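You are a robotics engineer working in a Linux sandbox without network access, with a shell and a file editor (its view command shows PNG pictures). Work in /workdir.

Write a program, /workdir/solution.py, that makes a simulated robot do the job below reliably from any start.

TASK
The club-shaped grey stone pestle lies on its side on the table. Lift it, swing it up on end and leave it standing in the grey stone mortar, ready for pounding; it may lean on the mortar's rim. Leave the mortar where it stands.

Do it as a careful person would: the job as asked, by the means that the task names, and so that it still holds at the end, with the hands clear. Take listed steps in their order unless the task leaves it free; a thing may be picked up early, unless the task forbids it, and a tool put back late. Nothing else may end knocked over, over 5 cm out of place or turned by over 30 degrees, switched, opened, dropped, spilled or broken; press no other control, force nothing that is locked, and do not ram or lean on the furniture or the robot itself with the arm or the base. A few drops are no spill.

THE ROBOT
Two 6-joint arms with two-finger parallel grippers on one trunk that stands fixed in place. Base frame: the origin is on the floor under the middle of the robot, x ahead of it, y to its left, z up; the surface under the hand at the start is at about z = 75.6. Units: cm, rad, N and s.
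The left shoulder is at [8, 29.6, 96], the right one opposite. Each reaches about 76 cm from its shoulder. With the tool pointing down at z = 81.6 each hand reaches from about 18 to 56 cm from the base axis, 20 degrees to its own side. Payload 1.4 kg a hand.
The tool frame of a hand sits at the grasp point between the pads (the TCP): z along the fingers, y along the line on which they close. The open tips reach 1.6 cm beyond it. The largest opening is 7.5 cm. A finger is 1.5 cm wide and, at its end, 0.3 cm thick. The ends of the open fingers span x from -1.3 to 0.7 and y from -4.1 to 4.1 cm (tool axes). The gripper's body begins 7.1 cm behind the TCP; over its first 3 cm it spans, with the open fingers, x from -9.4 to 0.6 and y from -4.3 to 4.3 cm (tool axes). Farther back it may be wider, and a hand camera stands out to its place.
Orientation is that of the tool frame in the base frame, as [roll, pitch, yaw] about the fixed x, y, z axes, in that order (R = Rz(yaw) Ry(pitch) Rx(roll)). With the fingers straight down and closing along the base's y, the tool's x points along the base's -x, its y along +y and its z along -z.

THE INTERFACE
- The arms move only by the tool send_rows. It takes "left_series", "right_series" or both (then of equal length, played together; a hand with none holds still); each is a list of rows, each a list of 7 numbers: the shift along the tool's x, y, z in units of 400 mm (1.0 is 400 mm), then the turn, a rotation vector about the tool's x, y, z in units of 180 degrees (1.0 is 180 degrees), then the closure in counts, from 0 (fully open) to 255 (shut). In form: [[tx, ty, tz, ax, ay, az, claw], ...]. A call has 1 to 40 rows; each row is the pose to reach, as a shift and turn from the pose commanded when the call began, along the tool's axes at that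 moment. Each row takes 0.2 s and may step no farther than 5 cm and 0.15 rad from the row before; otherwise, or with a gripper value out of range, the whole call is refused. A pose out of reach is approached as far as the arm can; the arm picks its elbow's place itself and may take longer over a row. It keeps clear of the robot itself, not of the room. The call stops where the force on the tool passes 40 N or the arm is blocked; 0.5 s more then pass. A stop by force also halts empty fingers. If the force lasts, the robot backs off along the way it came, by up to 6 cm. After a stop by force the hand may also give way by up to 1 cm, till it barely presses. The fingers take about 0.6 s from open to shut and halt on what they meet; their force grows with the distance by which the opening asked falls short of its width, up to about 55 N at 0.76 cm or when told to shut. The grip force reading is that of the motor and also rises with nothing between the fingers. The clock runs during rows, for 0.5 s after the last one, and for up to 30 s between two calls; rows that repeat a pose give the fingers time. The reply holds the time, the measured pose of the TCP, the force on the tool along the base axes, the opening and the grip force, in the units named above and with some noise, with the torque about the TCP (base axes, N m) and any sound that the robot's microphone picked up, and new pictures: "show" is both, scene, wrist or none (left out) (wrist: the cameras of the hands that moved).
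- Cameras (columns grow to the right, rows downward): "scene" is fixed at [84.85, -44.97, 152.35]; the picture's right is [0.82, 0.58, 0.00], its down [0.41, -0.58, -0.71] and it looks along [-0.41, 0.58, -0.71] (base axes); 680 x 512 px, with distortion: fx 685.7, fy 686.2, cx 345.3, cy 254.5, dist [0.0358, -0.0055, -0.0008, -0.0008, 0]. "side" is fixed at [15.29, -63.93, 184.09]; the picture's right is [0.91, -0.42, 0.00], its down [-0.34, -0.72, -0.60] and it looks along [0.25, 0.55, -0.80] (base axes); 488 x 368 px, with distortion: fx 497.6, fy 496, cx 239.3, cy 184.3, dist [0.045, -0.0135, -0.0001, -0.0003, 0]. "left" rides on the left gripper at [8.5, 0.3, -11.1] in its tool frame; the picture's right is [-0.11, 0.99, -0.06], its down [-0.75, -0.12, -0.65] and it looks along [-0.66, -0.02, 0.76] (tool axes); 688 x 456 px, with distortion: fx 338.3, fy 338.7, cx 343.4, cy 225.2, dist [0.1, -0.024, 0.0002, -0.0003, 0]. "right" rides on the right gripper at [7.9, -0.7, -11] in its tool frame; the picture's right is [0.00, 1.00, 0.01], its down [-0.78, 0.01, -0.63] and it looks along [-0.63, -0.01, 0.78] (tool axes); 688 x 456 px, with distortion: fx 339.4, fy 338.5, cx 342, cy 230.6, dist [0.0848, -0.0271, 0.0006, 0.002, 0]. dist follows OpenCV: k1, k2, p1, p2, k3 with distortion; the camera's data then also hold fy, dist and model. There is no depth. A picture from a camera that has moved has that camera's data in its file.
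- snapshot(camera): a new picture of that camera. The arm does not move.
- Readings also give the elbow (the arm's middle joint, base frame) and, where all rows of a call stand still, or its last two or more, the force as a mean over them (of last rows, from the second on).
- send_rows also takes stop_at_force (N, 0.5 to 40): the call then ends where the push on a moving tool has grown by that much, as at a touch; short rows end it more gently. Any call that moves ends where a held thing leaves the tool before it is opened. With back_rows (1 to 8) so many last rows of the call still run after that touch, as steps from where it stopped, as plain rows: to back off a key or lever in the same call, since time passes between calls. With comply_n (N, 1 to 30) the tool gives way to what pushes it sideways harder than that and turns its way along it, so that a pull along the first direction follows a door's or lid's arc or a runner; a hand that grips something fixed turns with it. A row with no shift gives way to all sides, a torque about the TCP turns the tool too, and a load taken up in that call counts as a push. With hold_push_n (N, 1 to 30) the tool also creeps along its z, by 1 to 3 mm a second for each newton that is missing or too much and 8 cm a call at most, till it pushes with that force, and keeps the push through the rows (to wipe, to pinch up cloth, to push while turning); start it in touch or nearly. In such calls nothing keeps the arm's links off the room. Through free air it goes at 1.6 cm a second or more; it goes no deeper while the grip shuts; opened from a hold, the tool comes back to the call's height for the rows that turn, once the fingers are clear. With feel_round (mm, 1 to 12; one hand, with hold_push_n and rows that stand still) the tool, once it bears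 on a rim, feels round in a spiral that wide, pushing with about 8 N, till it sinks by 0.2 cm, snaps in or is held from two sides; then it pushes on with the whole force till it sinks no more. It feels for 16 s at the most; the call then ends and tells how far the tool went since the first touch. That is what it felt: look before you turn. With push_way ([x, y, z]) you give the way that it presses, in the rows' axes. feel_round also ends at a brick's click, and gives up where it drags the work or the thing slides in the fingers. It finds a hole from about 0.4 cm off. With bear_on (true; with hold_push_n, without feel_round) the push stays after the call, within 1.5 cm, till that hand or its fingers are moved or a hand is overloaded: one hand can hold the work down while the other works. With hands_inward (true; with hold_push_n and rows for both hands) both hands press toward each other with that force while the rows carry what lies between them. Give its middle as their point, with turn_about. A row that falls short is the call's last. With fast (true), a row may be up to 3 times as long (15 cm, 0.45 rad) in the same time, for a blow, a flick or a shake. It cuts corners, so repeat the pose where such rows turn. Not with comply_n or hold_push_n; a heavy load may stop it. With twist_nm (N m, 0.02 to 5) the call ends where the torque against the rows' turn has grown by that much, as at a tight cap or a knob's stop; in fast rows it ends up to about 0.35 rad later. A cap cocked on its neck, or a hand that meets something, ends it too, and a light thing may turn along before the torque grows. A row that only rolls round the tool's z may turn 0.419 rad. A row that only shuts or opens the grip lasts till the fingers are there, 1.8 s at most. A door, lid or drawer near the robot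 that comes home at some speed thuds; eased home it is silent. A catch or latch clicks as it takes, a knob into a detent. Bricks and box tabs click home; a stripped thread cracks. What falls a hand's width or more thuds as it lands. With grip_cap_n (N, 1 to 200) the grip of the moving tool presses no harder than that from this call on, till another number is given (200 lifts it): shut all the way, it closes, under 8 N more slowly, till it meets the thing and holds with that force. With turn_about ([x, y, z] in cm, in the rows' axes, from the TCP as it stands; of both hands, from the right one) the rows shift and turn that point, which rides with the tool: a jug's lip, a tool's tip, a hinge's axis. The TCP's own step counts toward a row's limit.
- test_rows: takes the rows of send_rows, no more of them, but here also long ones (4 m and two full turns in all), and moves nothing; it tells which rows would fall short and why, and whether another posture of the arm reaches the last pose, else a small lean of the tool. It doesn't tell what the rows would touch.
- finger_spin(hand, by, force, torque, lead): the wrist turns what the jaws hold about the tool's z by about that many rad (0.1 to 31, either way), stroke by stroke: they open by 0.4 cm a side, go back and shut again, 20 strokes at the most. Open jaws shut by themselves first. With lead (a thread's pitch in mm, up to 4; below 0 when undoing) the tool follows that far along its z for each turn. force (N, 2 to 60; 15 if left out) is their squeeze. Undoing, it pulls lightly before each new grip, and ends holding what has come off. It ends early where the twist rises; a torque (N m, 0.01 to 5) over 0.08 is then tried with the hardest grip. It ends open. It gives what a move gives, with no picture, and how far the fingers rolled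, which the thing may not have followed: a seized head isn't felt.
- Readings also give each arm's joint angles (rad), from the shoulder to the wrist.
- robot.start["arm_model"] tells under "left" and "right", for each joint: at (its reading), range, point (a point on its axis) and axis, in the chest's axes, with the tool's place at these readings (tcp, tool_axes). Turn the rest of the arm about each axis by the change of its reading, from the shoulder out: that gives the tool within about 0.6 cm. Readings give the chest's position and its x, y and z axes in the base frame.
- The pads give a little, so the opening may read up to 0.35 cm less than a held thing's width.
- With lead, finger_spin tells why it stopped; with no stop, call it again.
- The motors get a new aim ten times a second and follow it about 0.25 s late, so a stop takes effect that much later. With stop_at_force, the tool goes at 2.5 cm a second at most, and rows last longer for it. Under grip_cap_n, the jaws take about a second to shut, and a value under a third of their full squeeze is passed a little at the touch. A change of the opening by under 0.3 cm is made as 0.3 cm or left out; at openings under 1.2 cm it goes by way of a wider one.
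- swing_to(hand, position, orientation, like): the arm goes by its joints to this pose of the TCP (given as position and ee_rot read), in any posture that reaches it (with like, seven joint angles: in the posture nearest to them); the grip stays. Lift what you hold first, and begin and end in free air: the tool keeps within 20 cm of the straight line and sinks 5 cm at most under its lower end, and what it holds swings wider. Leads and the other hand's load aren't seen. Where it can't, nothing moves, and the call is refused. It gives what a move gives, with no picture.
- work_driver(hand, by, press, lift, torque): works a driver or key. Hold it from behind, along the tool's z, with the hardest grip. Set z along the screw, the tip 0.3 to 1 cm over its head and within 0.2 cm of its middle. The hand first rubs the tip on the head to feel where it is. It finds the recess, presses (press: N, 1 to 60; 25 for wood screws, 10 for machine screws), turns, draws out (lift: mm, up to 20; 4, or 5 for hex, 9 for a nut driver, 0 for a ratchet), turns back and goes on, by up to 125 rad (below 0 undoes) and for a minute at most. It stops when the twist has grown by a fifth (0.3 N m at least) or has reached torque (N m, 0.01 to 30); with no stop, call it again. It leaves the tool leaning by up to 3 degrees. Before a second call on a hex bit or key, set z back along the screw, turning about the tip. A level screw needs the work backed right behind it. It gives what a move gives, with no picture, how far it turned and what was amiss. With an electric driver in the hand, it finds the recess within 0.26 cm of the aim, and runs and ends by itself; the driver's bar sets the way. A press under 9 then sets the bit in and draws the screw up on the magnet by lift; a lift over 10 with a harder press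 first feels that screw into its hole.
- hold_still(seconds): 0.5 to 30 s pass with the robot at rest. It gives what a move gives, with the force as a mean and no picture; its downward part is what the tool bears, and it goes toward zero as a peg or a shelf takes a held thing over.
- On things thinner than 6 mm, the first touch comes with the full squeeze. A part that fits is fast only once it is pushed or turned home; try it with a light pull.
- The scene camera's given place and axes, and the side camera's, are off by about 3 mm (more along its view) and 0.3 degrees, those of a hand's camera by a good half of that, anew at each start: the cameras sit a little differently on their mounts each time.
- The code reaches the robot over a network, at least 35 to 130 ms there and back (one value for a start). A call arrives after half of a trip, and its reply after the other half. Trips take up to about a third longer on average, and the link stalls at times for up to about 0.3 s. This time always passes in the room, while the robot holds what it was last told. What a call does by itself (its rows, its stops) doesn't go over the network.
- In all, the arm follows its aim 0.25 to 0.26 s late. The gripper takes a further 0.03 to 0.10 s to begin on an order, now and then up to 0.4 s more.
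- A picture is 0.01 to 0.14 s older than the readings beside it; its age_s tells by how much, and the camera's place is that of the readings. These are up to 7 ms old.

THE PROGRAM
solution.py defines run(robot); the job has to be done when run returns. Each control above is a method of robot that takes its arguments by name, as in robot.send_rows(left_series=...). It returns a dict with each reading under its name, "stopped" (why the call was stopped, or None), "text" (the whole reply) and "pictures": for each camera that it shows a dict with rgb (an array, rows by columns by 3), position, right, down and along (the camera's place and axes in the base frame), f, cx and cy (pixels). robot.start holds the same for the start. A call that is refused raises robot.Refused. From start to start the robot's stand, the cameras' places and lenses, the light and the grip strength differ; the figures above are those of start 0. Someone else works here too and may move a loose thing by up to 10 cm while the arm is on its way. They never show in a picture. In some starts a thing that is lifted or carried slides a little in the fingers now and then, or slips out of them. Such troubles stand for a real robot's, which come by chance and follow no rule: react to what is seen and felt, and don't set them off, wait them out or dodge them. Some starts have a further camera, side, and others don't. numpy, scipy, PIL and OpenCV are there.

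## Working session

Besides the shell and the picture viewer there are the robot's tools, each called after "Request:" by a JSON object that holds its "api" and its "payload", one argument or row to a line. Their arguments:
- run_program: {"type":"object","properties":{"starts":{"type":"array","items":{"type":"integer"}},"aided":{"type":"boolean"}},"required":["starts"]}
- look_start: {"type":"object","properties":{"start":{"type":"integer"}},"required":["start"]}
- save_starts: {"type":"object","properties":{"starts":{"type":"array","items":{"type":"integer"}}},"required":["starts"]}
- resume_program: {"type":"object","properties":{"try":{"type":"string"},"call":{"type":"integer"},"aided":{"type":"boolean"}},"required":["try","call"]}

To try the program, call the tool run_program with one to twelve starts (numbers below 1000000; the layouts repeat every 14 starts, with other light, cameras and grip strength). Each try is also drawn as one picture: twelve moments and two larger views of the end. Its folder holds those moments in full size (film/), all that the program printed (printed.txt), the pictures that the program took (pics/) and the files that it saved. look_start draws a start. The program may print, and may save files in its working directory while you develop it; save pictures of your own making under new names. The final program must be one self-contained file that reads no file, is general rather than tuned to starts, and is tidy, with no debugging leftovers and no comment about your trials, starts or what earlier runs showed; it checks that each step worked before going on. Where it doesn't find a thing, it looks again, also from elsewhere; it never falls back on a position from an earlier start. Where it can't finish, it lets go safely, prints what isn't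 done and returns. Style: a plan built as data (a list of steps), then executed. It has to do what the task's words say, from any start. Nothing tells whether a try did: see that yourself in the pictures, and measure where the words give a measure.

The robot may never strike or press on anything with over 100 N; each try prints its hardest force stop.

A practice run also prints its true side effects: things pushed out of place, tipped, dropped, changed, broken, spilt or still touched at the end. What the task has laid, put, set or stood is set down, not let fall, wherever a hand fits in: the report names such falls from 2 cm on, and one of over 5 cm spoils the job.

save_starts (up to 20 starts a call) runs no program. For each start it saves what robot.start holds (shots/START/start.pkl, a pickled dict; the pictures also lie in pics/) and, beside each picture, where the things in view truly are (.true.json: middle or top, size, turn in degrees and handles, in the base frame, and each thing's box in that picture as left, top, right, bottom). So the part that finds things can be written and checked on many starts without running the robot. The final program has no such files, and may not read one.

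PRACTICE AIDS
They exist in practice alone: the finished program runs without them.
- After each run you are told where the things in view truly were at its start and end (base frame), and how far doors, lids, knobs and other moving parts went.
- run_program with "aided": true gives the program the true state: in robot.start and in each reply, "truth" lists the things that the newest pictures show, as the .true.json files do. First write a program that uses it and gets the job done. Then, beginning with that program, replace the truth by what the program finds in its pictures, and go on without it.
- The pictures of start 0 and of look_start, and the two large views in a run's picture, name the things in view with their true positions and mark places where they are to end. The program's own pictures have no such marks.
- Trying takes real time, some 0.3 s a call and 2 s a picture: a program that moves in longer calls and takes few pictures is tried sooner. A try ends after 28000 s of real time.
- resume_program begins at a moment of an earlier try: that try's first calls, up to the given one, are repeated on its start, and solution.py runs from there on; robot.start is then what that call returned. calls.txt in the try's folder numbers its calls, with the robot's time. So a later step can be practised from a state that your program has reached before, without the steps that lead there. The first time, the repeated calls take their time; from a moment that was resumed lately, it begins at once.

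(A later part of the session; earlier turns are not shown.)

```bash
cd /workdir/dev; ls -la; cat mk.sh wrap.py sub.py; cat p0_head.py p1_shapes.py
```

```text
total 4436
drwxr-xr-x 2 agent agent    4096 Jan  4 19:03 .
drwxr-xr-x 7 agent agent    4096 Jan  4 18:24 ..
-rw-r--r-- 1 agent agent  987401 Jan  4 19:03 a.png
-rw-r--r-- 1 agent agent 3374581 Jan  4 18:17 b.png
-rw-r--r-- 1 agent agent    3945 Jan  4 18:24 base0.py
-rw-r--r-- 1 agent agent    2717 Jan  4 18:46 common.py
-rw-r--r-- 1 agent agent    2658 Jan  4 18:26 exp1.py
-rw-r--r-- 1 agent agent     516 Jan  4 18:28 exp2.py
-rw-r--r-- 1 agent agent     127 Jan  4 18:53 mk.sh
-rw-r--r-- 1 agent agent    4256 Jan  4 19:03 p0_head.py
-rw-r--r-- 1 agent agent    5472 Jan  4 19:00 p1_shapes.py
-rw-r--r-- 1 agent agent   13186 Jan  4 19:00 p2_vision.py
-rw-r--r-- 1 agent agent    8726 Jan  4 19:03 p3_arm.py
-rw-r--r-- 1 agent agent   13982 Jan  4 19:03 p4_job.py
-rw-r--r-- 1 agent agent     127 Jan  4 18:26 quiet.py
-rw-r--r-- 1 agent agent     491 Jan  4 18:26 show.py
-rw-r--r-- 1 agent agent   45622 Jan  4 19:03 sol.py
-rw-r--r-- 1 agent agent     133 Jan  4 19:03 sub.py
-rw-r--r-- 1 agent agent    1469 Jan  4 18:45 t_col.py
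-rw-r--r-- 1 agent agent     674 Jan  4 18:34 t_edge.py
-rw-r--r-- 1 agent agent    1219 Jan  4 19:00 t_plan.py
-rw-r--r-- 1 agent agent    1645 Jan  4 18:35 t_shape.py
-rw-r--r-- 1 agent agent    1252 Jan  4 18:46 t_vis.py
-rw-r--r-- 1 agent agent    2173 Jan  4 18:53 wrap.py
cd /workdir/dev; cat p[0-9]_*.py > sol.py; cat sol.py wrap.py > ../solution.py; echo "_NOSIDE = ${1:-False}" >> ../solution.py

# ---- development wrapper
import pickle as _pk, sys as _sys, contextlib as _cl, traceback as _tb
np.set_printoptions(precision=2, suppress=True, linewidth=200)
_run = run
class _Rec:
    def __init__(s, r):
        s.r = r; s.start = dict(r.start); s.Refused = r.Refused; s.log = [('start', r.start, {})]; s.truth = {}
        if _NOSIDE: s.start['pictures'] = {k: v for k, v in r.start['pictures'].items() if k != 'side'}
    def __getattr__(s, name):
        f = getattr(s.r, name)
        def call(**kw):
            rep = f(**kw); fr = _sys._getframe(1); names = []; w = arm = None
            while fr:
                names.append(fr.f_code.co_name); w = w or fr.f_locals.get('world')
                if arm is None and isinstance(fr.f_locals.get('self'), Arm): arm = fr.f_locals['self']; aims = fr.f_locals.get('aims')
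                if fr.f_code.co_name in ('execute', 'run'): break
                fr = fr.f_back
            tag = '/'.join(n for n in names[-2::-1] if n not in ('send', '<listcomp>', 'view'))
            st = {k: None if getattr(w, k, None) is None else np.copy(getattr(w, k)) for k in ('mortar', 'pestle', 'grip', 'table')}
            s.log.append((tag, rep, st))
            tr = rep.get('truth') or []
            for o in (tr.get('things', []) if isinstance(tr, dict) else tr): s.truth[o['name']] = o
            if name == 'send_rows' and arm:
                h = arm.name
                print('      .', len(s.log) - 1, tag, rep['time'], h[0], rep[h + '_position'], 'lead', aims[-1][:3, 3] - rep[h + '_position'], 'F', rep[h + '_force'], rep[h + '_gripper_width'], rep['stopped'] or '', rep.get('sound', '') or rep.get('heard', ''))
            elif name == 'snapshot' and 'pestle' in s.truth:
                print('      T', len(s.log) - 1, kw['camera'], [s.truth['pestle'][k] for k in ('centre', 'yaw', 'tilt')], s.truth['stone mortar']['centre'])
            return rep
        return call
def run(robot):
    r = _Rec(robot)
    with open('out.txt', 'w') as f, _cl.redirect_stdout(f):
        try: _run(r)
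        except Exception: _tb.print_exc(file=f); print('CRASH', file=_sys.stderr)
    _pk.dump(r.log, open('log.pkl', 'wb'))
def sub(f,*pairs):
    s=open(f).read()
    for a,b in pairs:
        assert a in s,(f,a); s=s.replace(a,b)
    open(f,'w').write(s)
"""Stand the pestle in the mortar, head down and leaning lightly on the rim.

The pestle is held by its handle, with the fingers slanting toward its head, so that the hand stays
above the mortar once the pestle is on end. Where that grip is out of reach, the pestle is first laid
down nearer. Each plan is a list of steps; after a step that fails, the robot looks again and plans anew.

Lengths are in cm and angles in rad. The pose of a thing is a vector of seven numbers: a point on its
axis (the pestle's middle, the mortar's foot), the axis (head to handle, foot to rim) and its relative
size. The pose of a tool is a 4 x 4 matrix. Most functions also take stacks of poses.
"""
from collections import namedtuple

import cv2
import numpy as np
from scipy.spatial.transform import Rotation

UP = np.array([0.0, 0.0, 1.0])
HANDS = ("left", "right")
FIXED_CAMERAS = ("scene", "side")
NOMINAL_TABLE = 76.0
WORK_AREA = ((18.0, 90.0), (-55.0, 55.0))

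# The pestle: places along its axis from the middle, the radius there, and the depth of its rounded ends.
PESTLE_ALONG = np.array([-5.9, -4.25, -2.25, 0.0, 2.25, 4.25, 6.35])
PESTLE_RADIUS = np.array([1.98, 1.95, 1.76, 1.55, 1.35, 1.4, 1.47])
PESTLE_ENDS = np.array([1.85, 1.43])
HEAD, BALANCE, HANDLE = -5.9, -1.2, 3.0

# The mortar: rim and foot are rings (radius, height, half thickness); the outer wall is radius by height.
RIM = np.array([6.3, 8.45, 0.65])
FOOT = np.array([4.55, 0.5, 0.7])
WALL_HEIGHT = np.array([4.0, 5.0, 6.2, 7.5])
WALL_RADIUS = np.array([6.05, 6.45, 6.77, 6.96])
MORTAR_FLOOR = 2.35

FULL_OPENING = 7.5
GRASP_OPENING = 6.0
HANDLE_SLANT = np.radians(-25)  # of the fingers, from square to the pestle; below 0 is toward its head
LEAN = np.radians(20)           # of the pestle as it is laid against the rim
RIM_GAP = 0.1                   # between pestle and rim when the fingers open
CARRY_HEIGHT = 3.0
HOVER_HEIGHT = 4.5


# ---------------------------------------------------------------- geometry

def dot(a, b):
    return np.einsum("...i,...i->...", a, b)


def length(vector):
    return np.sqrt(dot(vector, vector))


def unit(vector):
    return vector / np.maximum(length(vector), 1e-9)[..., None]


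def across(vector, axis):
    """The part of a vector that is square to a unit axis."""
    return vector - dot(vector, axis)[..., None] * axis


def heading(angle):
    return np.stack([np.cos(angle), np.sin(angle), np.zeros_like(angle)], -1)


def angle_between(a, b):
    return np.arccos(np.clip(dot(unit(a), unit(b)), -1.0, 1.0))


def grid(*values):
    """All combinations of the values, as one flat array for each argument."""
    return [column.ravel() for column in np.meshgrid(*values, indexing="ij")]


def box(xs, ys, zs):
    return np.stack(grid(xs, ys, zs), -1).astype(float)


def thing_pose(point, axis, size):
    point, axis = np.broadcast_arrays(point, axis)
    return np.concatenate([point, axis, np.full(point.shape[:-1] + (1,), size)], -1)


def parts(thing):
    """Point, axis and size of a thing, shaped to combine with a list of points."""
    return thing[..., None, :3], unit(thing[..., None, 3:6]), thing[..., None, 6:]


def tool_pose(position, axes):
    pose = np.zeros(np.broadcast_shapes(np.shape(position)[:-1], axes.shape[:-2]) + (4, 4))
    pose[..., :3, :3], pose[..., :3, 3], pose[..., 3, 3] = axes, position, 1.0
    return pose


def shifted(pose, shift):
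    return tool_pose(pose[..., :3, 3] + shift, pose[..., :3, :3])


def transformed(pose, points):
    return points @ np.swapaxes(pose[..., :3, :3], -1, -2) + pose[..., None, :3, 3]


def carried(pose, thing):
    """The pose of a thing that is given in the axes of a tool."""
    return thing_pose(transformed(pose, thing[None, :3])[..., 0, :], pose[..., :3, :3] @ thing[3:6], thing[6])


def turn_between(start, end):
    """The rotation vector from one tool pose to another, in the axes of the first."""
    return Rotation.from_matrix(start[:3, :3].T @ end[:3, :3]).as_rotvec()


def blend(start, end, shares):
    """Tool poses on the straight way from start to end."""
    turns = Rotation.from_rotvec(np.outer(shares, turn_between(start, end))).as_matrix()
    return tool_pose(start[:3, 3] + np.outer(shares, end[:3, 3] - start[:3, 3]), start[:3, :3] @ turns)


# ---------------------------------------------------------------- the two things

def pestle_outline(pestle, eye):
    """Points on the pestle's outline as seen from eye, and the surface normals there."""
    middle, axis, size = parts(pestle)
    shaft, arc = np.linspace(PESTLE_ALONG[0], PESTLE_ALONG[-1], 14), np.linspace(0, np.pi, 9)[1:-1]
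    along = np.r_[shaft, shaft, np.repeat(shaft[[0, -1]], len(arc))][:, None]
    around = np.r_[np.repeat([0, np.pi], len(shaft)), -arc, arc][:, None]
    radius = np.interp(along, PESTLE_ALONG, PESTLE_RADIUS) * size
    centre = middle + along * size * axis
    sight = unit(centre - eye)
    side = unit(np.cross(axis, sight))
    ahead = np.cross(sight, side)
    end_on = dot(sight, axis)[..., None] ** 2
    depth = np.sqrt((np.where(along < 0, *PESTLE_ENDS) * size) ** 2 * (1 - end_on) + radius ** 2 * end_on)
    points = centre + radius * np.cos(around) * side + depth * np.sin(around) * ahead
    return points, unit(depth * np.cos(around) * side + radius * np.sin(around) * ahead)


def mortar_outline(mortar, eye):
    """Points on the edges of the mortar's rim, foot and wall as seen from eye, and the normals there."""
    foot, axis, size = parts(mortar)
    near = unit(across(eye - foot, axis))
    side = np.cross(axis, near)
    whole, front = np.linspace(-np.pi, np.pi, 40, endpoint=False), np.linspace(-1.2, 1.2, 12)
    points, normals = [], []
    for (radius, height, thickness), angles, outward in (
            (RIM, whole[abs(whole) > 1.2], 1), (RIM, whole, -1), (FOOT, front, 1)):
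        radial = np.cos(angles)[:, None] * near + np.sin(angles)[:, None] * side
        centre = foot + size * (radius * radial + height * axis)
        normals.append(outward * unit(np.cross(centre - eye, np.cross(axis, radial))))
        points.append(centre + size * thickness * normals[-1])
    height, radius = size * WALL_HEIGHT[:, None], size * WALL_RADIUS[:, None]
    flare = np.gradient(WALL_RADIUS, WALL_HEIGHT)[:, None]
    eye_height, eye_distance = dot(eye - foot, axis)[..., None], dot(eye - foot, near)[..., None]
    cosine = np.clip((radius + flare * (eye_height - height)) / (eye_distance + 1e-6), -0.95, 0.95)
    for way in (-1, 1):
        radial = cosine * near + way * np.sqrt(1 - cosine ** 2) * side
        points.append(foot + radius * radial + height * axis)
        normals.append(unit(radial - flare * axis))
    return np.concatenate(points, -2), np.concatenate(normals, -2)


def hidden_by_mortar(mortar, points, eye):
    points, eye = (points - mortar[:3]) / mortar[6], (eye - mortar[:3]) / mortar[6]
    inside = length(points[..., :2]) < RIM[0]
    hidden = np.zeros(inside.shape, bool)
    for height, radius in zip(WALL_HEIGHT + RIM[2], WALL_RADIUS):
        share = (height - points[..., 2]) / np.maximum(eye[2] - points[..., 2], 1e-3)
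        passing = length(points[..., :2] + share[..., None] * (eye - points)[..., :2])
        hidden |= (share > 0) & np.where(inside, passing > RIM[0] - RIM[2], passing < radius)
    return hidden


def lying_pestle(x, y, yaw, table, size):
    """The pose of a pestle that rests on both of its ends."""
    head, handle = PESTLE_RADIUS[[0, -1]]
    middle = np.stack([x, y, np.full(np.shape(x), table + size * (head + handle) / 2)], -1)
    return thing_pose(middle, unit(heading(yaw) + UP * (handle - head) / np.ptp(PESTLE_ALONG)), size)


def leaning_pestle(mortar, toward, lean, gap, size):
    """The pose of a pestle with its head on the mortar's floor and its shaft a gap away from the rim."""
    up = mortar[3:6]
    toward = unit(across(toward, up))
    head_height = MORTAR_FLOOR * mortar[6] + PESTLE_ENDS[0] * size
    from_rim = RIM[2] * mortar[6] + np.interp(-1.0, PESTLE_ALONG, PESTLE_RADIUS) * size + gap
    head_out = RIM[0] * mortar[6] - (RIM[1] * mortar[6] - head_height) * np.tan(lean) - from_rim / np.cos(lean)
    axis = np.cos(lean) * up + np.sin(lean) * toward
    return thing_pose(mortar[:3] + head_height * up + head_out * toward - HEAD * size * axis, axis, size)


def pestle_points(pestle, along=PESTLE_ALONG):
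    middle, axis, size = parts(pestle)
    return middle + np.reshape(along, (-1, 1)) * size * axis


def distance_from_mortar(mortar, points):
    """How far points are outside the mortar, taken as solid."""
    offset = points - mortar[:3]
    beside = length(offset[..., :2]) - mortar[6] * np.interp(offset[..., 2], WALL_HEIGHT, WALL_RADIUS)
    above = offset[..., 2] - mortar[6] * (RIM[1] + RIM[2])
    return np.where(np.minimum(beside, above) > 0, np.hypot(beside, above), np.maximum(beside, above))


def grip_at(along, slant, size):
    """The pestle's pose in tool axes when it is held at a place along it, with the fingers at a slant."""
    axis = np.array([-np.cos(slant), 0.0, np.sin(slant)])
    return thing_pose(-along * size * axis, axis, size)


def grip_measures(grip):
    """The place along the pestle and the slant of a grip."""
    return -dot(grip[:3], grip[3:6]) / grip[6], np.arctan2(grip[5], -grip[3])


def tool_for(grip, pestle, facing=-UP):
    """The tool pose that has the pestle in this grip, with the fingers pointing as nearly as they can along facing."""
    def frame(axis, other):
        second = unit(across(np.broadcast_to(other, axis.shape), axis))
        return np.stack([axis, second, np.cross(axis, second)], -1)

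    axes = frame(unit(pestle[..., 3:6]), facing) @ frame(grip[3:6], UP).T
    return tool_pose(pestle[..., :3] - axes @ grip[:3], axes)
```

```bash
cd /workdir/dev; cat p2_vision.py
```

```text
# ---------------------------------------------------------------- seeing

def blurred(image, sigma):
    return cv2.GaussianBlur(image, (0, 0), sigma)


def sample(image, pixels):
    """Values of an image at an array of pixel places; zero outside it."""
    flat = np.clip(pixels, -9, 9999).astype(np.float32).reshape(-1, pixels.shape[-2], 2)
    return cv2.remap(image, flat, None, cv2.INTER_LINEAR).reshape(pixels.shape[:-1] + image.shape[2:])


def sharp_edges(colour, grain):
    """Edge contrast and direction (as a doubled angle), without the soft edges of shadows and reflections."""
    dx, dy = (cv2.Sobel(colour, -1, *order, scale=grain / 8) for order in ((1, 0), (0, 1)))
    contrast = np.sqrt(dot(dx, dx) + dot(dy, dy))
    doubled = np.arctan2(2 * dot(dx, dy), dot(dx, dx) - dot(dy, dy))
    pixels = np.dstack(np.indices(contrast.shape)[::-1])
    step = 2 * grain * heading(doubled / 2)[..., :2]
    peak = np.maximum(contrast - (sample(contrast, pixels + step) + sample(contrast, pixels - step)) / 2, 0)
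    return peak, heading(doubled)[..., :2]


class View:
    """A picture with its camera, its edges, and the part of it that the robot doesn't cover."""

    def __init__(self, picture, robot_hulls, grain=1.0):
        self.eye = np.array(picture["position"], float)
        self.axes = np.array([picture[name] for name in ("right", "down", "along")], float)
        self.focal = np.array([picture["f"], picture.get("fy", picture["f"])])
        self.centre = np.array([picture["cx"], picture["cy"]])
        self.distortion = picture.get("dist", np.zeros(5))
        red, green, blue = np.moveaxis(np.log(blurred(np.float32(picture["rgb"]), 0.75 * grain) + 25), -1, 0)
        self.colour = np.dstack([(red + green + blue) / 3, 2 * (red - blue), 2 * green - red - blue])
        self.free = np.ones(red.shape, np.float32)
        for hull in robot_hulls:
            hull = hull[(hull - self.eye) @ self.axes[2] > 1.0]
            if len(hull) > 2:
                cv2.fillConvexPoly(self.free, cv2.convexHull(np.int32(self.project(hull))), 0)
        self.free = cv2.erode(self.free, np.ones((5, 5)))
        contrast, direction = sharp_edges(self.colour, grain)
        self.bold_lines = length(blurred(contrast[..., None] * direction, 3.0)) > 0.018
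        strength = contrast / (0.5 * contrast + blurred(contrast, 4 * grain) + 0.005)
        self.edges = (strength * self.free)[..., None] * direction
        self.grain, self.spread_edges, self.stone = grain, {}, None

    def project(self, points):
        local = (points - self.eye) @ self.axes.T
        x, y = (local[..., i] / np.maximum(local[..., 2], 0.1) for i in (0, 1))
        k1, k2, p1, p2, k3 = self.distortion
        r2 = np.minimum(x * x + y * y, 2.0)
        gain = 1 + r2 * (k1 + r2 * (k2 + r2 * k3)) + 2 * np.clip(p1 * y + p2 * x, -0.01, 0.01)
        return np.stack([x * gain + p2 * r2, y * gain + p1 * r2], -1) * self.focal + self.centre

    def at(self, image, points):
        return sample(image, self.project(points))

    def learn_stone(self, mortar):
        """Rate each pixel by how like the mortar's rim it is in this camera's colours."""
        rim = mortar[:3] + mortar[6] * (RIM[0] * heading(np.linspace(0, 2 * np.pi, 40)) + RIM[1] * UP)
        rim = rim[self.at(self.free, rim) > 0.99]
        if len(rim) > 8:
            difference = (self.colour - np.median(self.at(self.colour, rim), 0) + [0.15, 0, 0]) / [0.4, 0.22, 0.07]
            self.stone = np.float32(np.exp(-0.5 * dot(difference, difference)))

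    def edge_support(self, points, normals, spread):
        """How well each outline point lies on an edge of its direction, give or take spread grains."""
        if spread not in self.spread_edges:
            ridges = blurred(self.edges, spread * self.grain) - blurred(self.edges, (2 * spread + 6) * self.grain)
            self.spread_edges[spread] = ridges * np.float32(np.hypot(1, spread / 2)) * self.free[..., None]
        pixels = self.project(points)
        nx, ny = np.moveaxis(unit(self.project(points + 0.1 * normals) - pixels), -1, 0)
        edge = sample(self.spread_edges[spread], pixels)
        return edge[..., 0] * (nx * nx - ny * ny) + edge[..., 1] * 2 * nx * ny

    def colour_support(self, points, normals):
        """How much more like stone the picture is just inside each outline point than just outside."""
        if self.stone is None:
            return 0.0
        inner, outer = self.project(points - 0.7 * normals), self.project(points + 0.7 * normals)
        shown = sample(self.free, inner)
        return (sample(self.stone, inner) - sample(self.stone, outer) * sample(self.free, outer) - 0.2) * shown


class Match:
    """Compares poses of one shape with a set of views. A mortar, if given, may hide part of the shape."""

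    def __init__(self, outline, views, mortar=None):
        self.outline, self.views, self.mortar = outline, views, mortar

    def shown(self, points, view):
        return True if self.mortar is None else ~hidden_by_mortar(self.mortar, points, view.eye)

    def score(self, poses, spread=1.0):
        total = np.zeros(poses.shape[:-1])
        for view in self.views:
            points, normals = self.outline(poses, view.eye)
            support = view.edge_support(points, normals, spread) + 0.6 * view.colour_support(points, normals)
            total += (support * self.shown(points, view)).mean(-1)
        return total

    def quality(self, pose):
        """The mean support of the outline where it can be seen; low if little of it can."""
        outlines = [(view, self.outline(pose, view.eye)[0]) for view in self.views]
        seen = sum((view.at(view.free, points) * self.shown(points, view)).mean() for view, points in outlines)
        return self.score(pose) / max(seen, 0.4)

    def refine(self, guess, freedom, spreads=(3.0, 2.0, 1.0), count=300):
        """The best pose near a guess. Each row of freedom is one likely deviation from it."""
        random = np.random.default_rng(0)
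        mean, scatter = np.zeros(len(freedom)), np.eye(len(freedom))
        for spread in np.repeat(spreads, 5):
            tried = random.multivariate_normal(mean, scatter, count)
            value = self.score(guess + tried @ freedom, spread) - 0.004 * dot(tried, tried)
            best = tried[np.argsort(-value)[:count // 7]]
            scatter = 0.25 * scatter + 0.75 * (best - mean).T @ (best - mean) / len(best)
            mean = best.mean(0)
        pose = guess + mean @ freedom
        return thing_pose(pose[:3], unit(pose[3:6]), pose[6])

    def search(self, poses, freedom, keep):
        """The best few distinct poses out of many, refined, the best first."""
        value = np.concatenate([self.score(poses[i:i + 1000], 3.0) for i in range(0, len(poses), 1000)])
        found = []
        while len(found) < keep and np.isfinite(value).any():
            best = poses[np.argmax(value)]
            found.append(self.refine(best, freedom, (2.0, 1.0), 140))
            value[(length(poses[:, :3] - best[:3]) < 3.0) & (dot(poses[:, 3:6], best[3:6]) > 0.9)] = -np.inf
        return sorted(found, key=self.score, reverse=True)


def freedom(shift=0.0, rise=0.0, turn=0.0, tip=0.0, size=0.0):
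    """Likely deviations of a thing's pose; shift and turn are level, rise and tip are vertical."""
    spread = np.array([shift, shift, rise, turn, turn, tip, size])
    return np.diag(spread)[spread > 0]


def find_mortar(views, table, table_doubt):
    """The mortar's pose, or None. Each camera's small mounting error is taken out, with the mortar as its mark."""
    match = Match(mortar_outline, views)
    x, y, z = grid(*(np.arange(*span, 1.0) for span in WORK_AREA), table + table_doubt * np.array([-1, 0, 1]))
    rough = match.search(thing_pose(np.stack([x, y, z], -1), UP, 1.0), freedom(0.7, table_doubt, size=0.04), 3)[0]
    weights, pull, sightings = np.diag([1e-6, 1e-6, table_doubt ** -2]), UP * table / table_doubt ** 2, []
    for view in views:
        alone = Match(mortar_outline, [view])
        seen = alone.refine(rough, freedom(0.7, size=0.03))
        if alone.score(seen) > 0.25:
            square_to_sight = across(np.eye(3), unit(seen[:3] - view.eye)) / 0.4 ** 2
            weights, pull = weights + square_to_sight, pull + square_to_sight @ seen[:3]
            sightings.append((view, seen, alone.quality(seen)))
    if not any(quality > 0.4 for _, _, quality in sightings):
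        return None
    foot, sizes = np.linalg.solve(weights, pull), []
    for view, seen, _ in sightings:
        sizes.append(seen[6] * length(foot - view.eye) / length(seen[:3] - view.eye))
        view.eye = view.eye + across(foot - seen[:3], unit(seen[:3] - view.eye))
    return thing_pose(foot, UP, np.mean(sizes))


def find_lying_pestles(views, mortar):
    """Poses in which the pestle may lie on the table, each with its merit, the best first."""
    for view in views:
        view.learn_stone(mortar)
    match = Match(pestle_outline, views, mortar)
    x, y, yaw = grid(*(np.arange(*span, 1.25) for span in WORK_AREA), np.arange(24) * np.pi / 12)
    poses = lying_pestle(x, y, yaw, mortar[2], 1.0)
    poses = poses[length(poses[:, :2] - mortar[:2]) > FOOT[0] + 1.5]
    found = []
    for pose in match.search(poses, freedom(0.7, 0.1, 0.12, size=0.03), 10):
        reverse = lying_pestle(*pose[:2], np.arctan2(-pose[4], -pose[3]), mortar[2], 1.0)
        pose = max(pose, match.refine(reverse, freedom(0.4, 0.1, 0.04, size=0.03), (2.0, 1.0), 140), key=match.score)
        # A table's edge or a skirting board goes on matching beyond the ends, a pestle doesn't.
        beyond = match.score(thing_pose(pose[:3] + np.outer([-14, 14], pose[3:6]), pose[3:6], pose[6]), 3.0)
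        found.append((match.score(pose) - max(beyond.max(), 0.0), pose))
    return sorted(found, key=lambda item: -item[0])


def find_pestle_near(view, expected, mortar):
    """The lying pestle in a hand's close view, either way round, and the quality of the match."""
    match = Match(pestle_outline, [view], mortar)
    shifts, turns = np.arange(-3.5, 3.6, 0.5), np.arange(-0.3, 0.31, 0.1)
    x, y, rise, turn = grid(shifts, shifts, [-1.0, 0.0, 1.0], np.r_[turns, turns + np.pi])
    axes = heading(np.arctan2(expected[4], expected[3]) + turn) + UP * expected[5]
    poses = thing_pose(expected[:3] + np.stack([x, y, rise], -1), axes, expected[6])
    pose = match.search(poses, freedom(0.5, 0.6, 0.06, 0.05, 0.015), 4)[0]
    return pose, match.quality(pose)


def find_held_pestle(view, tool, held):
    """The pestle's pose in the axes of the tool that holds it, and the quality of the match."""
    match = Match(pestle_outline, [view])
    along, slant = grip_measures(held)
    slides, pivots = grid(np.arange(-3.0, 3.1, 0.5), np.radians(np.arange(-40, 41, 5)))
    poses = np.array([carried(tool, grip_at(along + slide, slant + pivot, held[6]))
                      for slide, pivot in zip(slides, pivots)])
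    guess = poses[np.argmax(match.score(poses, 3.0) - 0.005 * abs(slides) - 0.05 * abs(pivots))]
    axis, closing = guess[3:6], tool[:3, 1]
    play = np.array([thing_pose(0.6 * axis, 0.0, 0.0),
                     thing_pose(0.3 * np.cross(axis, closing), 0.0, 0.0),
                     thing_pose(0.2 * closing, 0.0, 0.0),
                     thing_pose(0.0, 0.03 * closing, 0.0),
                     0.1 * thing_pose(np.cross(closing, guess[:3] - tool[:3, 3]), np.cross(closing, axis), 0.0)])
    pose = match.refine(guess, play)
    return carried(np.linalg.inv(tool), pose), match.quality(pose)


def find_standing_pestle(views, mortar, size):
    """The pestle as it rests in the mortar on its head, and the quality of the match."""
    for view in views:
        view.learn_stone(mortar)
    match = Match(pestle_outline, views, mortar)
    toward, lean = grid(np.radians(np.arange(0, 360, 8)), np.radians(np.arange(14, 58, 4)))
    poses = leaning_pestle(mortar, heading(toward), lean[:, None], 0.0, size)
    pose = match.search(poses, freedom(0.25, 0.15, 0.04, 0.04), 4)[0]
    return pose, match.quality(pose)


class BareTable:
    """How far each place on the table is from other things and from the table's edge."""

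    CELL = 0.25

    def __init__(self, views, mortar, pestle):
        xs, ys = (np.arange(*span, self.CELL) for span in WORK_AREA)
        places = box(xs, ys, [mortar[2]]).reshape(len(xs), len(ys), 3)
        offset = places - pestle[:3]
        at_pestle = length(offset - np.clip(dot(offset, pestle[3:6]), -6, 6)[..., None] * pestle[3:6]) < 6.5
        taken = np.zeros(at_pestle.shape, bool)
        for view in views:
            edges = view.bold_lines * cv2.erode(view.free, np.ones((17, 17)))
            at_mortar = cv2.dilate(np.uint8(hidden_by_mortar(mortar, places, view.eye)
                                            | (length(places - mortar[:3]) < RIM[0])), np.ones((15, 15)))
            taken |= (view.at(edges, places) > 0.5) & (at_mortar == 0) & ~at_pestle
        self.distance = self.CELL * cv2.distanceTransform(np.uint8(~taken), cv2.DIST_L2, 5)

    def room(self, points):
        return sample(self.distance, (points[..., :2] - np.array(WORK_AREA)[:, 0])[..., ::-1] / self.CELL)
```

```bash
cd /workdir/dev; cat p3_arm.py
```

```text
# ---------------------------------------------------------------- the arms

def hand_hulls(opening):
    """Corner points of the two fingers and the gripper's body, in tool axes."""
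    finger = np.r_[box([-1.2, 0.7], [0, 0.3], [1.6]), box([-3.0, 0.9], [0, 2.7], [-5.5])] + [0, opening / 2, 0]
    return [finger, finger * [1, -1, 1], box([-9.4, 0.6], [-5.0, 5.0], [-6.0, -10.0])]


class Kinematics:
    """Joint angles of one arm for tool poses, with the measures taken from the robot's arm model."""

    JOINTS = [0, 1, 3, 4, 5, 6]

    def __init__(self, model, chest):
        points, axes = np.array(model["point"]) + chest, np.array(model["axis"])
        pose = tool_pose(np.array(model["tcp"]) + chest, np.array(model["tool_axes"]).T)
        wrist = points[6] + axes[6] * dot(points[5] - points[6], axes[6])
        self.base = np.r_[points[0, :2], points[1, 2]]
        self.wrist = (wrist - pose[:3, 3]) @ pose[:3, :3]
        self.links = length(np.diff([self.base, points[1], points[3], points[4], wrist], axis=0))
        angles = self.solve(pose)[0]
        hinge = np.cross(UP, heading(angles[0]))
        own_axes = [UP, hinge, hinge, hinge, np.cross(wrist - points[4], hinge), pose[:3, 2]]
        signs = np.sign(dot(axes[self.JOINTS], np.array(own_axes)))
        travel = np.array(model["range"])[self.JOINTS].T - np.array(model["at"])[self.JOINTS]
        self.limits = np.sort(angles + signs * travel, axis=0)

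    def solve(self, pose):
        """The six angles, the reach that is left, and the places of shoulder, elbow, forearm's end and wrist."""
        offset, upper, fore, last = self.links
        wrist = pose[..., :3, 3] + pose[..., :3, :3] @ self.wrist
        yaw = np.arctan2(wrist[..., 1] - self.base[1], wrist[..., 0] - self.base[0])
        out, x, z = heading(yaw), pose[..., :3, 0], pose[..., :3, 2]
        hinge = np.cross(UP, out)
        link = unit(across(z, hinge))
        shoulder, end = self.base + offset * out, wrist - last * link
        span = length(end - shoulder)
        dip, pitch = (np.arctan2(-v[..., 2], dot(v, out)) for v in (end - shoulder, link))
        first = dip - np.arccos(np.clip((upper ** 2 + span ** 2 - fore ** 2) / (2 * upper * span), -1, 1))
        second = dip + np.arccos(np.clip((fore ** 2 + span ** 2 - upper ** 2) / (2 * fore * span), -1, 1))
        unrolled = np.cross(hinge, link)
        roll = np.arctan2(dot(x, np.cross(z, unrolled)), dot(x, unrolled))
        sideways = np.arcsin(np.clip(dot(z, hinge), -1, 1))
        elbow = shoulder + upper * (np.cos(first)[..., None] * out - np.sin(first)[..., None] * UP)
        angles = np.stack([yaw, first, second - first, pitch - second, sideways, roll], -1)
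        return angles, upper + fore - span, np.stack([shoulder, elbow, end, wrist], -2)

    def within_reach(self, poses):
        """The poses, drawn in toward the shoulder where the arm would have to be longer."""
        _, reach, joints = self.solve(poses)
        return shifted(poses, np.minimum(reach - 0.3, 0)[..., None] * unit(joints[..., 2, :] - joints[..., 0, :]))

    def spare(self, pose):
        """How far a pose is within reach, in cm; a tenth of a rad before a joint's stop counts as 1 cm."""
        angles, reach, _ = self.solve(pose)
        return np.minimum(reach, 10 * np.minimum(angles - self.limits[0], self.limits[1] - angles).min(-1))


class StepFailed(Exception):
    """A step didn't have the effect that the plan counts on."""


class Arm:
    """One soft arm. It comes to rest off its aim, so each move shifts the aim by what the tool has yet to go."""

    def __init__(self, robot, name):
        self.robot, self.name = robot, name
        self.kinematics = Kinematics(robot.start["arm_model"][name], np.array(robot.start["chest position"]))
        self.read(robot.start)
        self.aim, self.closure = self.pose, 0
        picture = robot.start["pictures"].get(name) or robot.snapshot(camera=name)["pictures"][name]
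        self.camera = (picture["position"] - self.pose[:3, 3]) @ self.pose[:3, :3]

    def read(self, reply):
        axes = Rotation.from_euler("xyz", reply[f"{self.name}_ee_rot"]).as_matrix()
        self.pose = tool_pose(np.array(reply[f"{self.name}_position"]), axes)
        self.opening = reply[f"{self.name}_gripper_width"]

    def send(self, aims, closures):
        for first in range(0, len(aims), 40):
            rows = [[*(aim[:3, 3] - self.aim[:3, 3]) @ self.aim[:3, :3] / 40, *turn_between(self.aim, aim) / np.pi]
                    for aim in aims[first:first + 40]]
            series = [[*map(float, row), int(closure)] for row, closure in zip(rows, closures[first:])]
            reply = self.robot.send_rows(**{f"{self.name}_series": series})
            self.read(reply)
            self.aim = self.pose if reply["stopped"] else aims[first + len(rows) - 1]
            if reply["stopped"]:
                raise StepFailed(reply["stopped"])

    def move(self, goal, pace=1.0):
        """One smooth, straight move."""
        lead = self.aim[:3, 3] - self.pose[:3, 3]
        if length(lead) > 6.0:
            raise StepFailed(f"the {self.name} hand is held back")
        end = tool_pose(goal[:3, 3] + lead, goal[:3, :3] @ self.pose[:3, :3].T @ self.aim[:3, :3])
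        rows = max(length(end[:3, 3] - self.aim[:3, 3]) / 2.0, length(turn_between(self.aim, end)) / 0.08) / pace
        time = np.linspace(0, 1, int(rows) + 4)[1:]
        aims = self.kinematics.within_reach(blend(self.aim, end, time * time * (3 - 2 * time)))
        self.send(aims, [self.closure] * len(aims))

    def settle(self, goal, tolerance=0.3, pace=1.0):
        """Move, and correct until the tool is there."""
        for _ in range(6):
            self.move(goal, pace)
            error = max(length(goal[:3, 3] - self.pose[:3, 3]), 10 * length(turn_between(self.pose, goal)))
            if error < tolerance:
                return
        if error > tolerance + 0.8:
            raise StepFailed(f"the {self.name} hand stays {error:.1f} cm off its goal")

    def touch_down(self, goal, beyond):
        """Sink in short steps over goal until the tool is borne up, at most a distance beyond it; then stop pressing."""
        stalls = 0
        while stalls < 3:
            height = self.pose[2, 3]
            if height < goal[2, 3] - beyond:
                raise StepFailed(f"the {self.name} hand met nothing on its way down")
            self.move(shifted(self.pose, -0.4 * UP) if stalls else shifted(goal, (height - 0.4 - goal[2, 3]) * UP))
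            if height - self.pose[2, 3] > 0.12:
                stalls = 0
            elif stalls < 2 or self.pose[2, 3] - self.aim[2, 3] > (0.2 if self.closure == 255 else 1.0):
                stalls += 1
        self.relax()

    def relax(self):
        """Bring the aim to where the tool is, so that it neither presses nor springs when the fingers open."""
        self.send(blend(self.aim, self.pose, np.linspace(0, 1, 6)[1:]), [self.closure] * 5)

    def set_fingers(self, opening, rows=3):
        closures = np.clip(255 * (1 - np.linspace(self.opening - 0.3, opening, rows) / FULL_OPENING), 0, 255)
        self.closure = int(closures[-1])
        self.send([self.aim] * (rows + 2), [*closures, self.closure, self.closure])

    def hulls(self, own_camera):
        """Point sets whose convex hulls cover the arm; for its own camera, the hand alone."""
        hulls = [transformed(self.pose, hull) for hull in hand_hulls(self.opening)]
        if own_camera:
            return hulls
        shoulder, elbow, end, wrist = self.kinematics.solve(self.pose)[2]
        palm, camera = transformed(self.pose, np.array([self.kinematics.wrist + 5.5 * UP, 1.08 * self.camera]))
        motor = wrist + 7 * unit(np.cross(wrist - end, np.cross(UP, shoulder - self.kinematics.base)))
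        ball = unit(box(*[[-1, 0, 1]] * 3))
        links = [(shoulder, elbow, 5), (elbow, end, 5), (end, wrist, 4.5), (wrist, motor, 4.5), (wrist, palm, 4.5),
                 (palm, camera, 1.7)]
        return hulls + [np.r_[a + radius * ball, b + radius * ball] for a, b, radius in links]

    def clearance(self, poses, mortar, opening=GRASP_OPENING):
        """The least distance of the hand from the mortar and, but for the fingertips, from the table."""
        fingers = np.concatenate(hand_hulls(opening)[:2])
        body = box([-9.4, -4.4, 0.6], [-5.0, 0.0, 5.0], [-6.5])
        points = transformed(poses, np.r_[fingers, body, [1.08 * self.camera, self.kinematics.wrist]])
        radii = np.r_[np.zeros(len(fingers) + len(body)), 2.4, 8.0]
        above = (points[..., 2] - mortar[2] - radii)[..., len(fingers):]
        return np.minimum(above.min(-1), (distance_from_mortar(mortar, points) - radii).min(-1))
```

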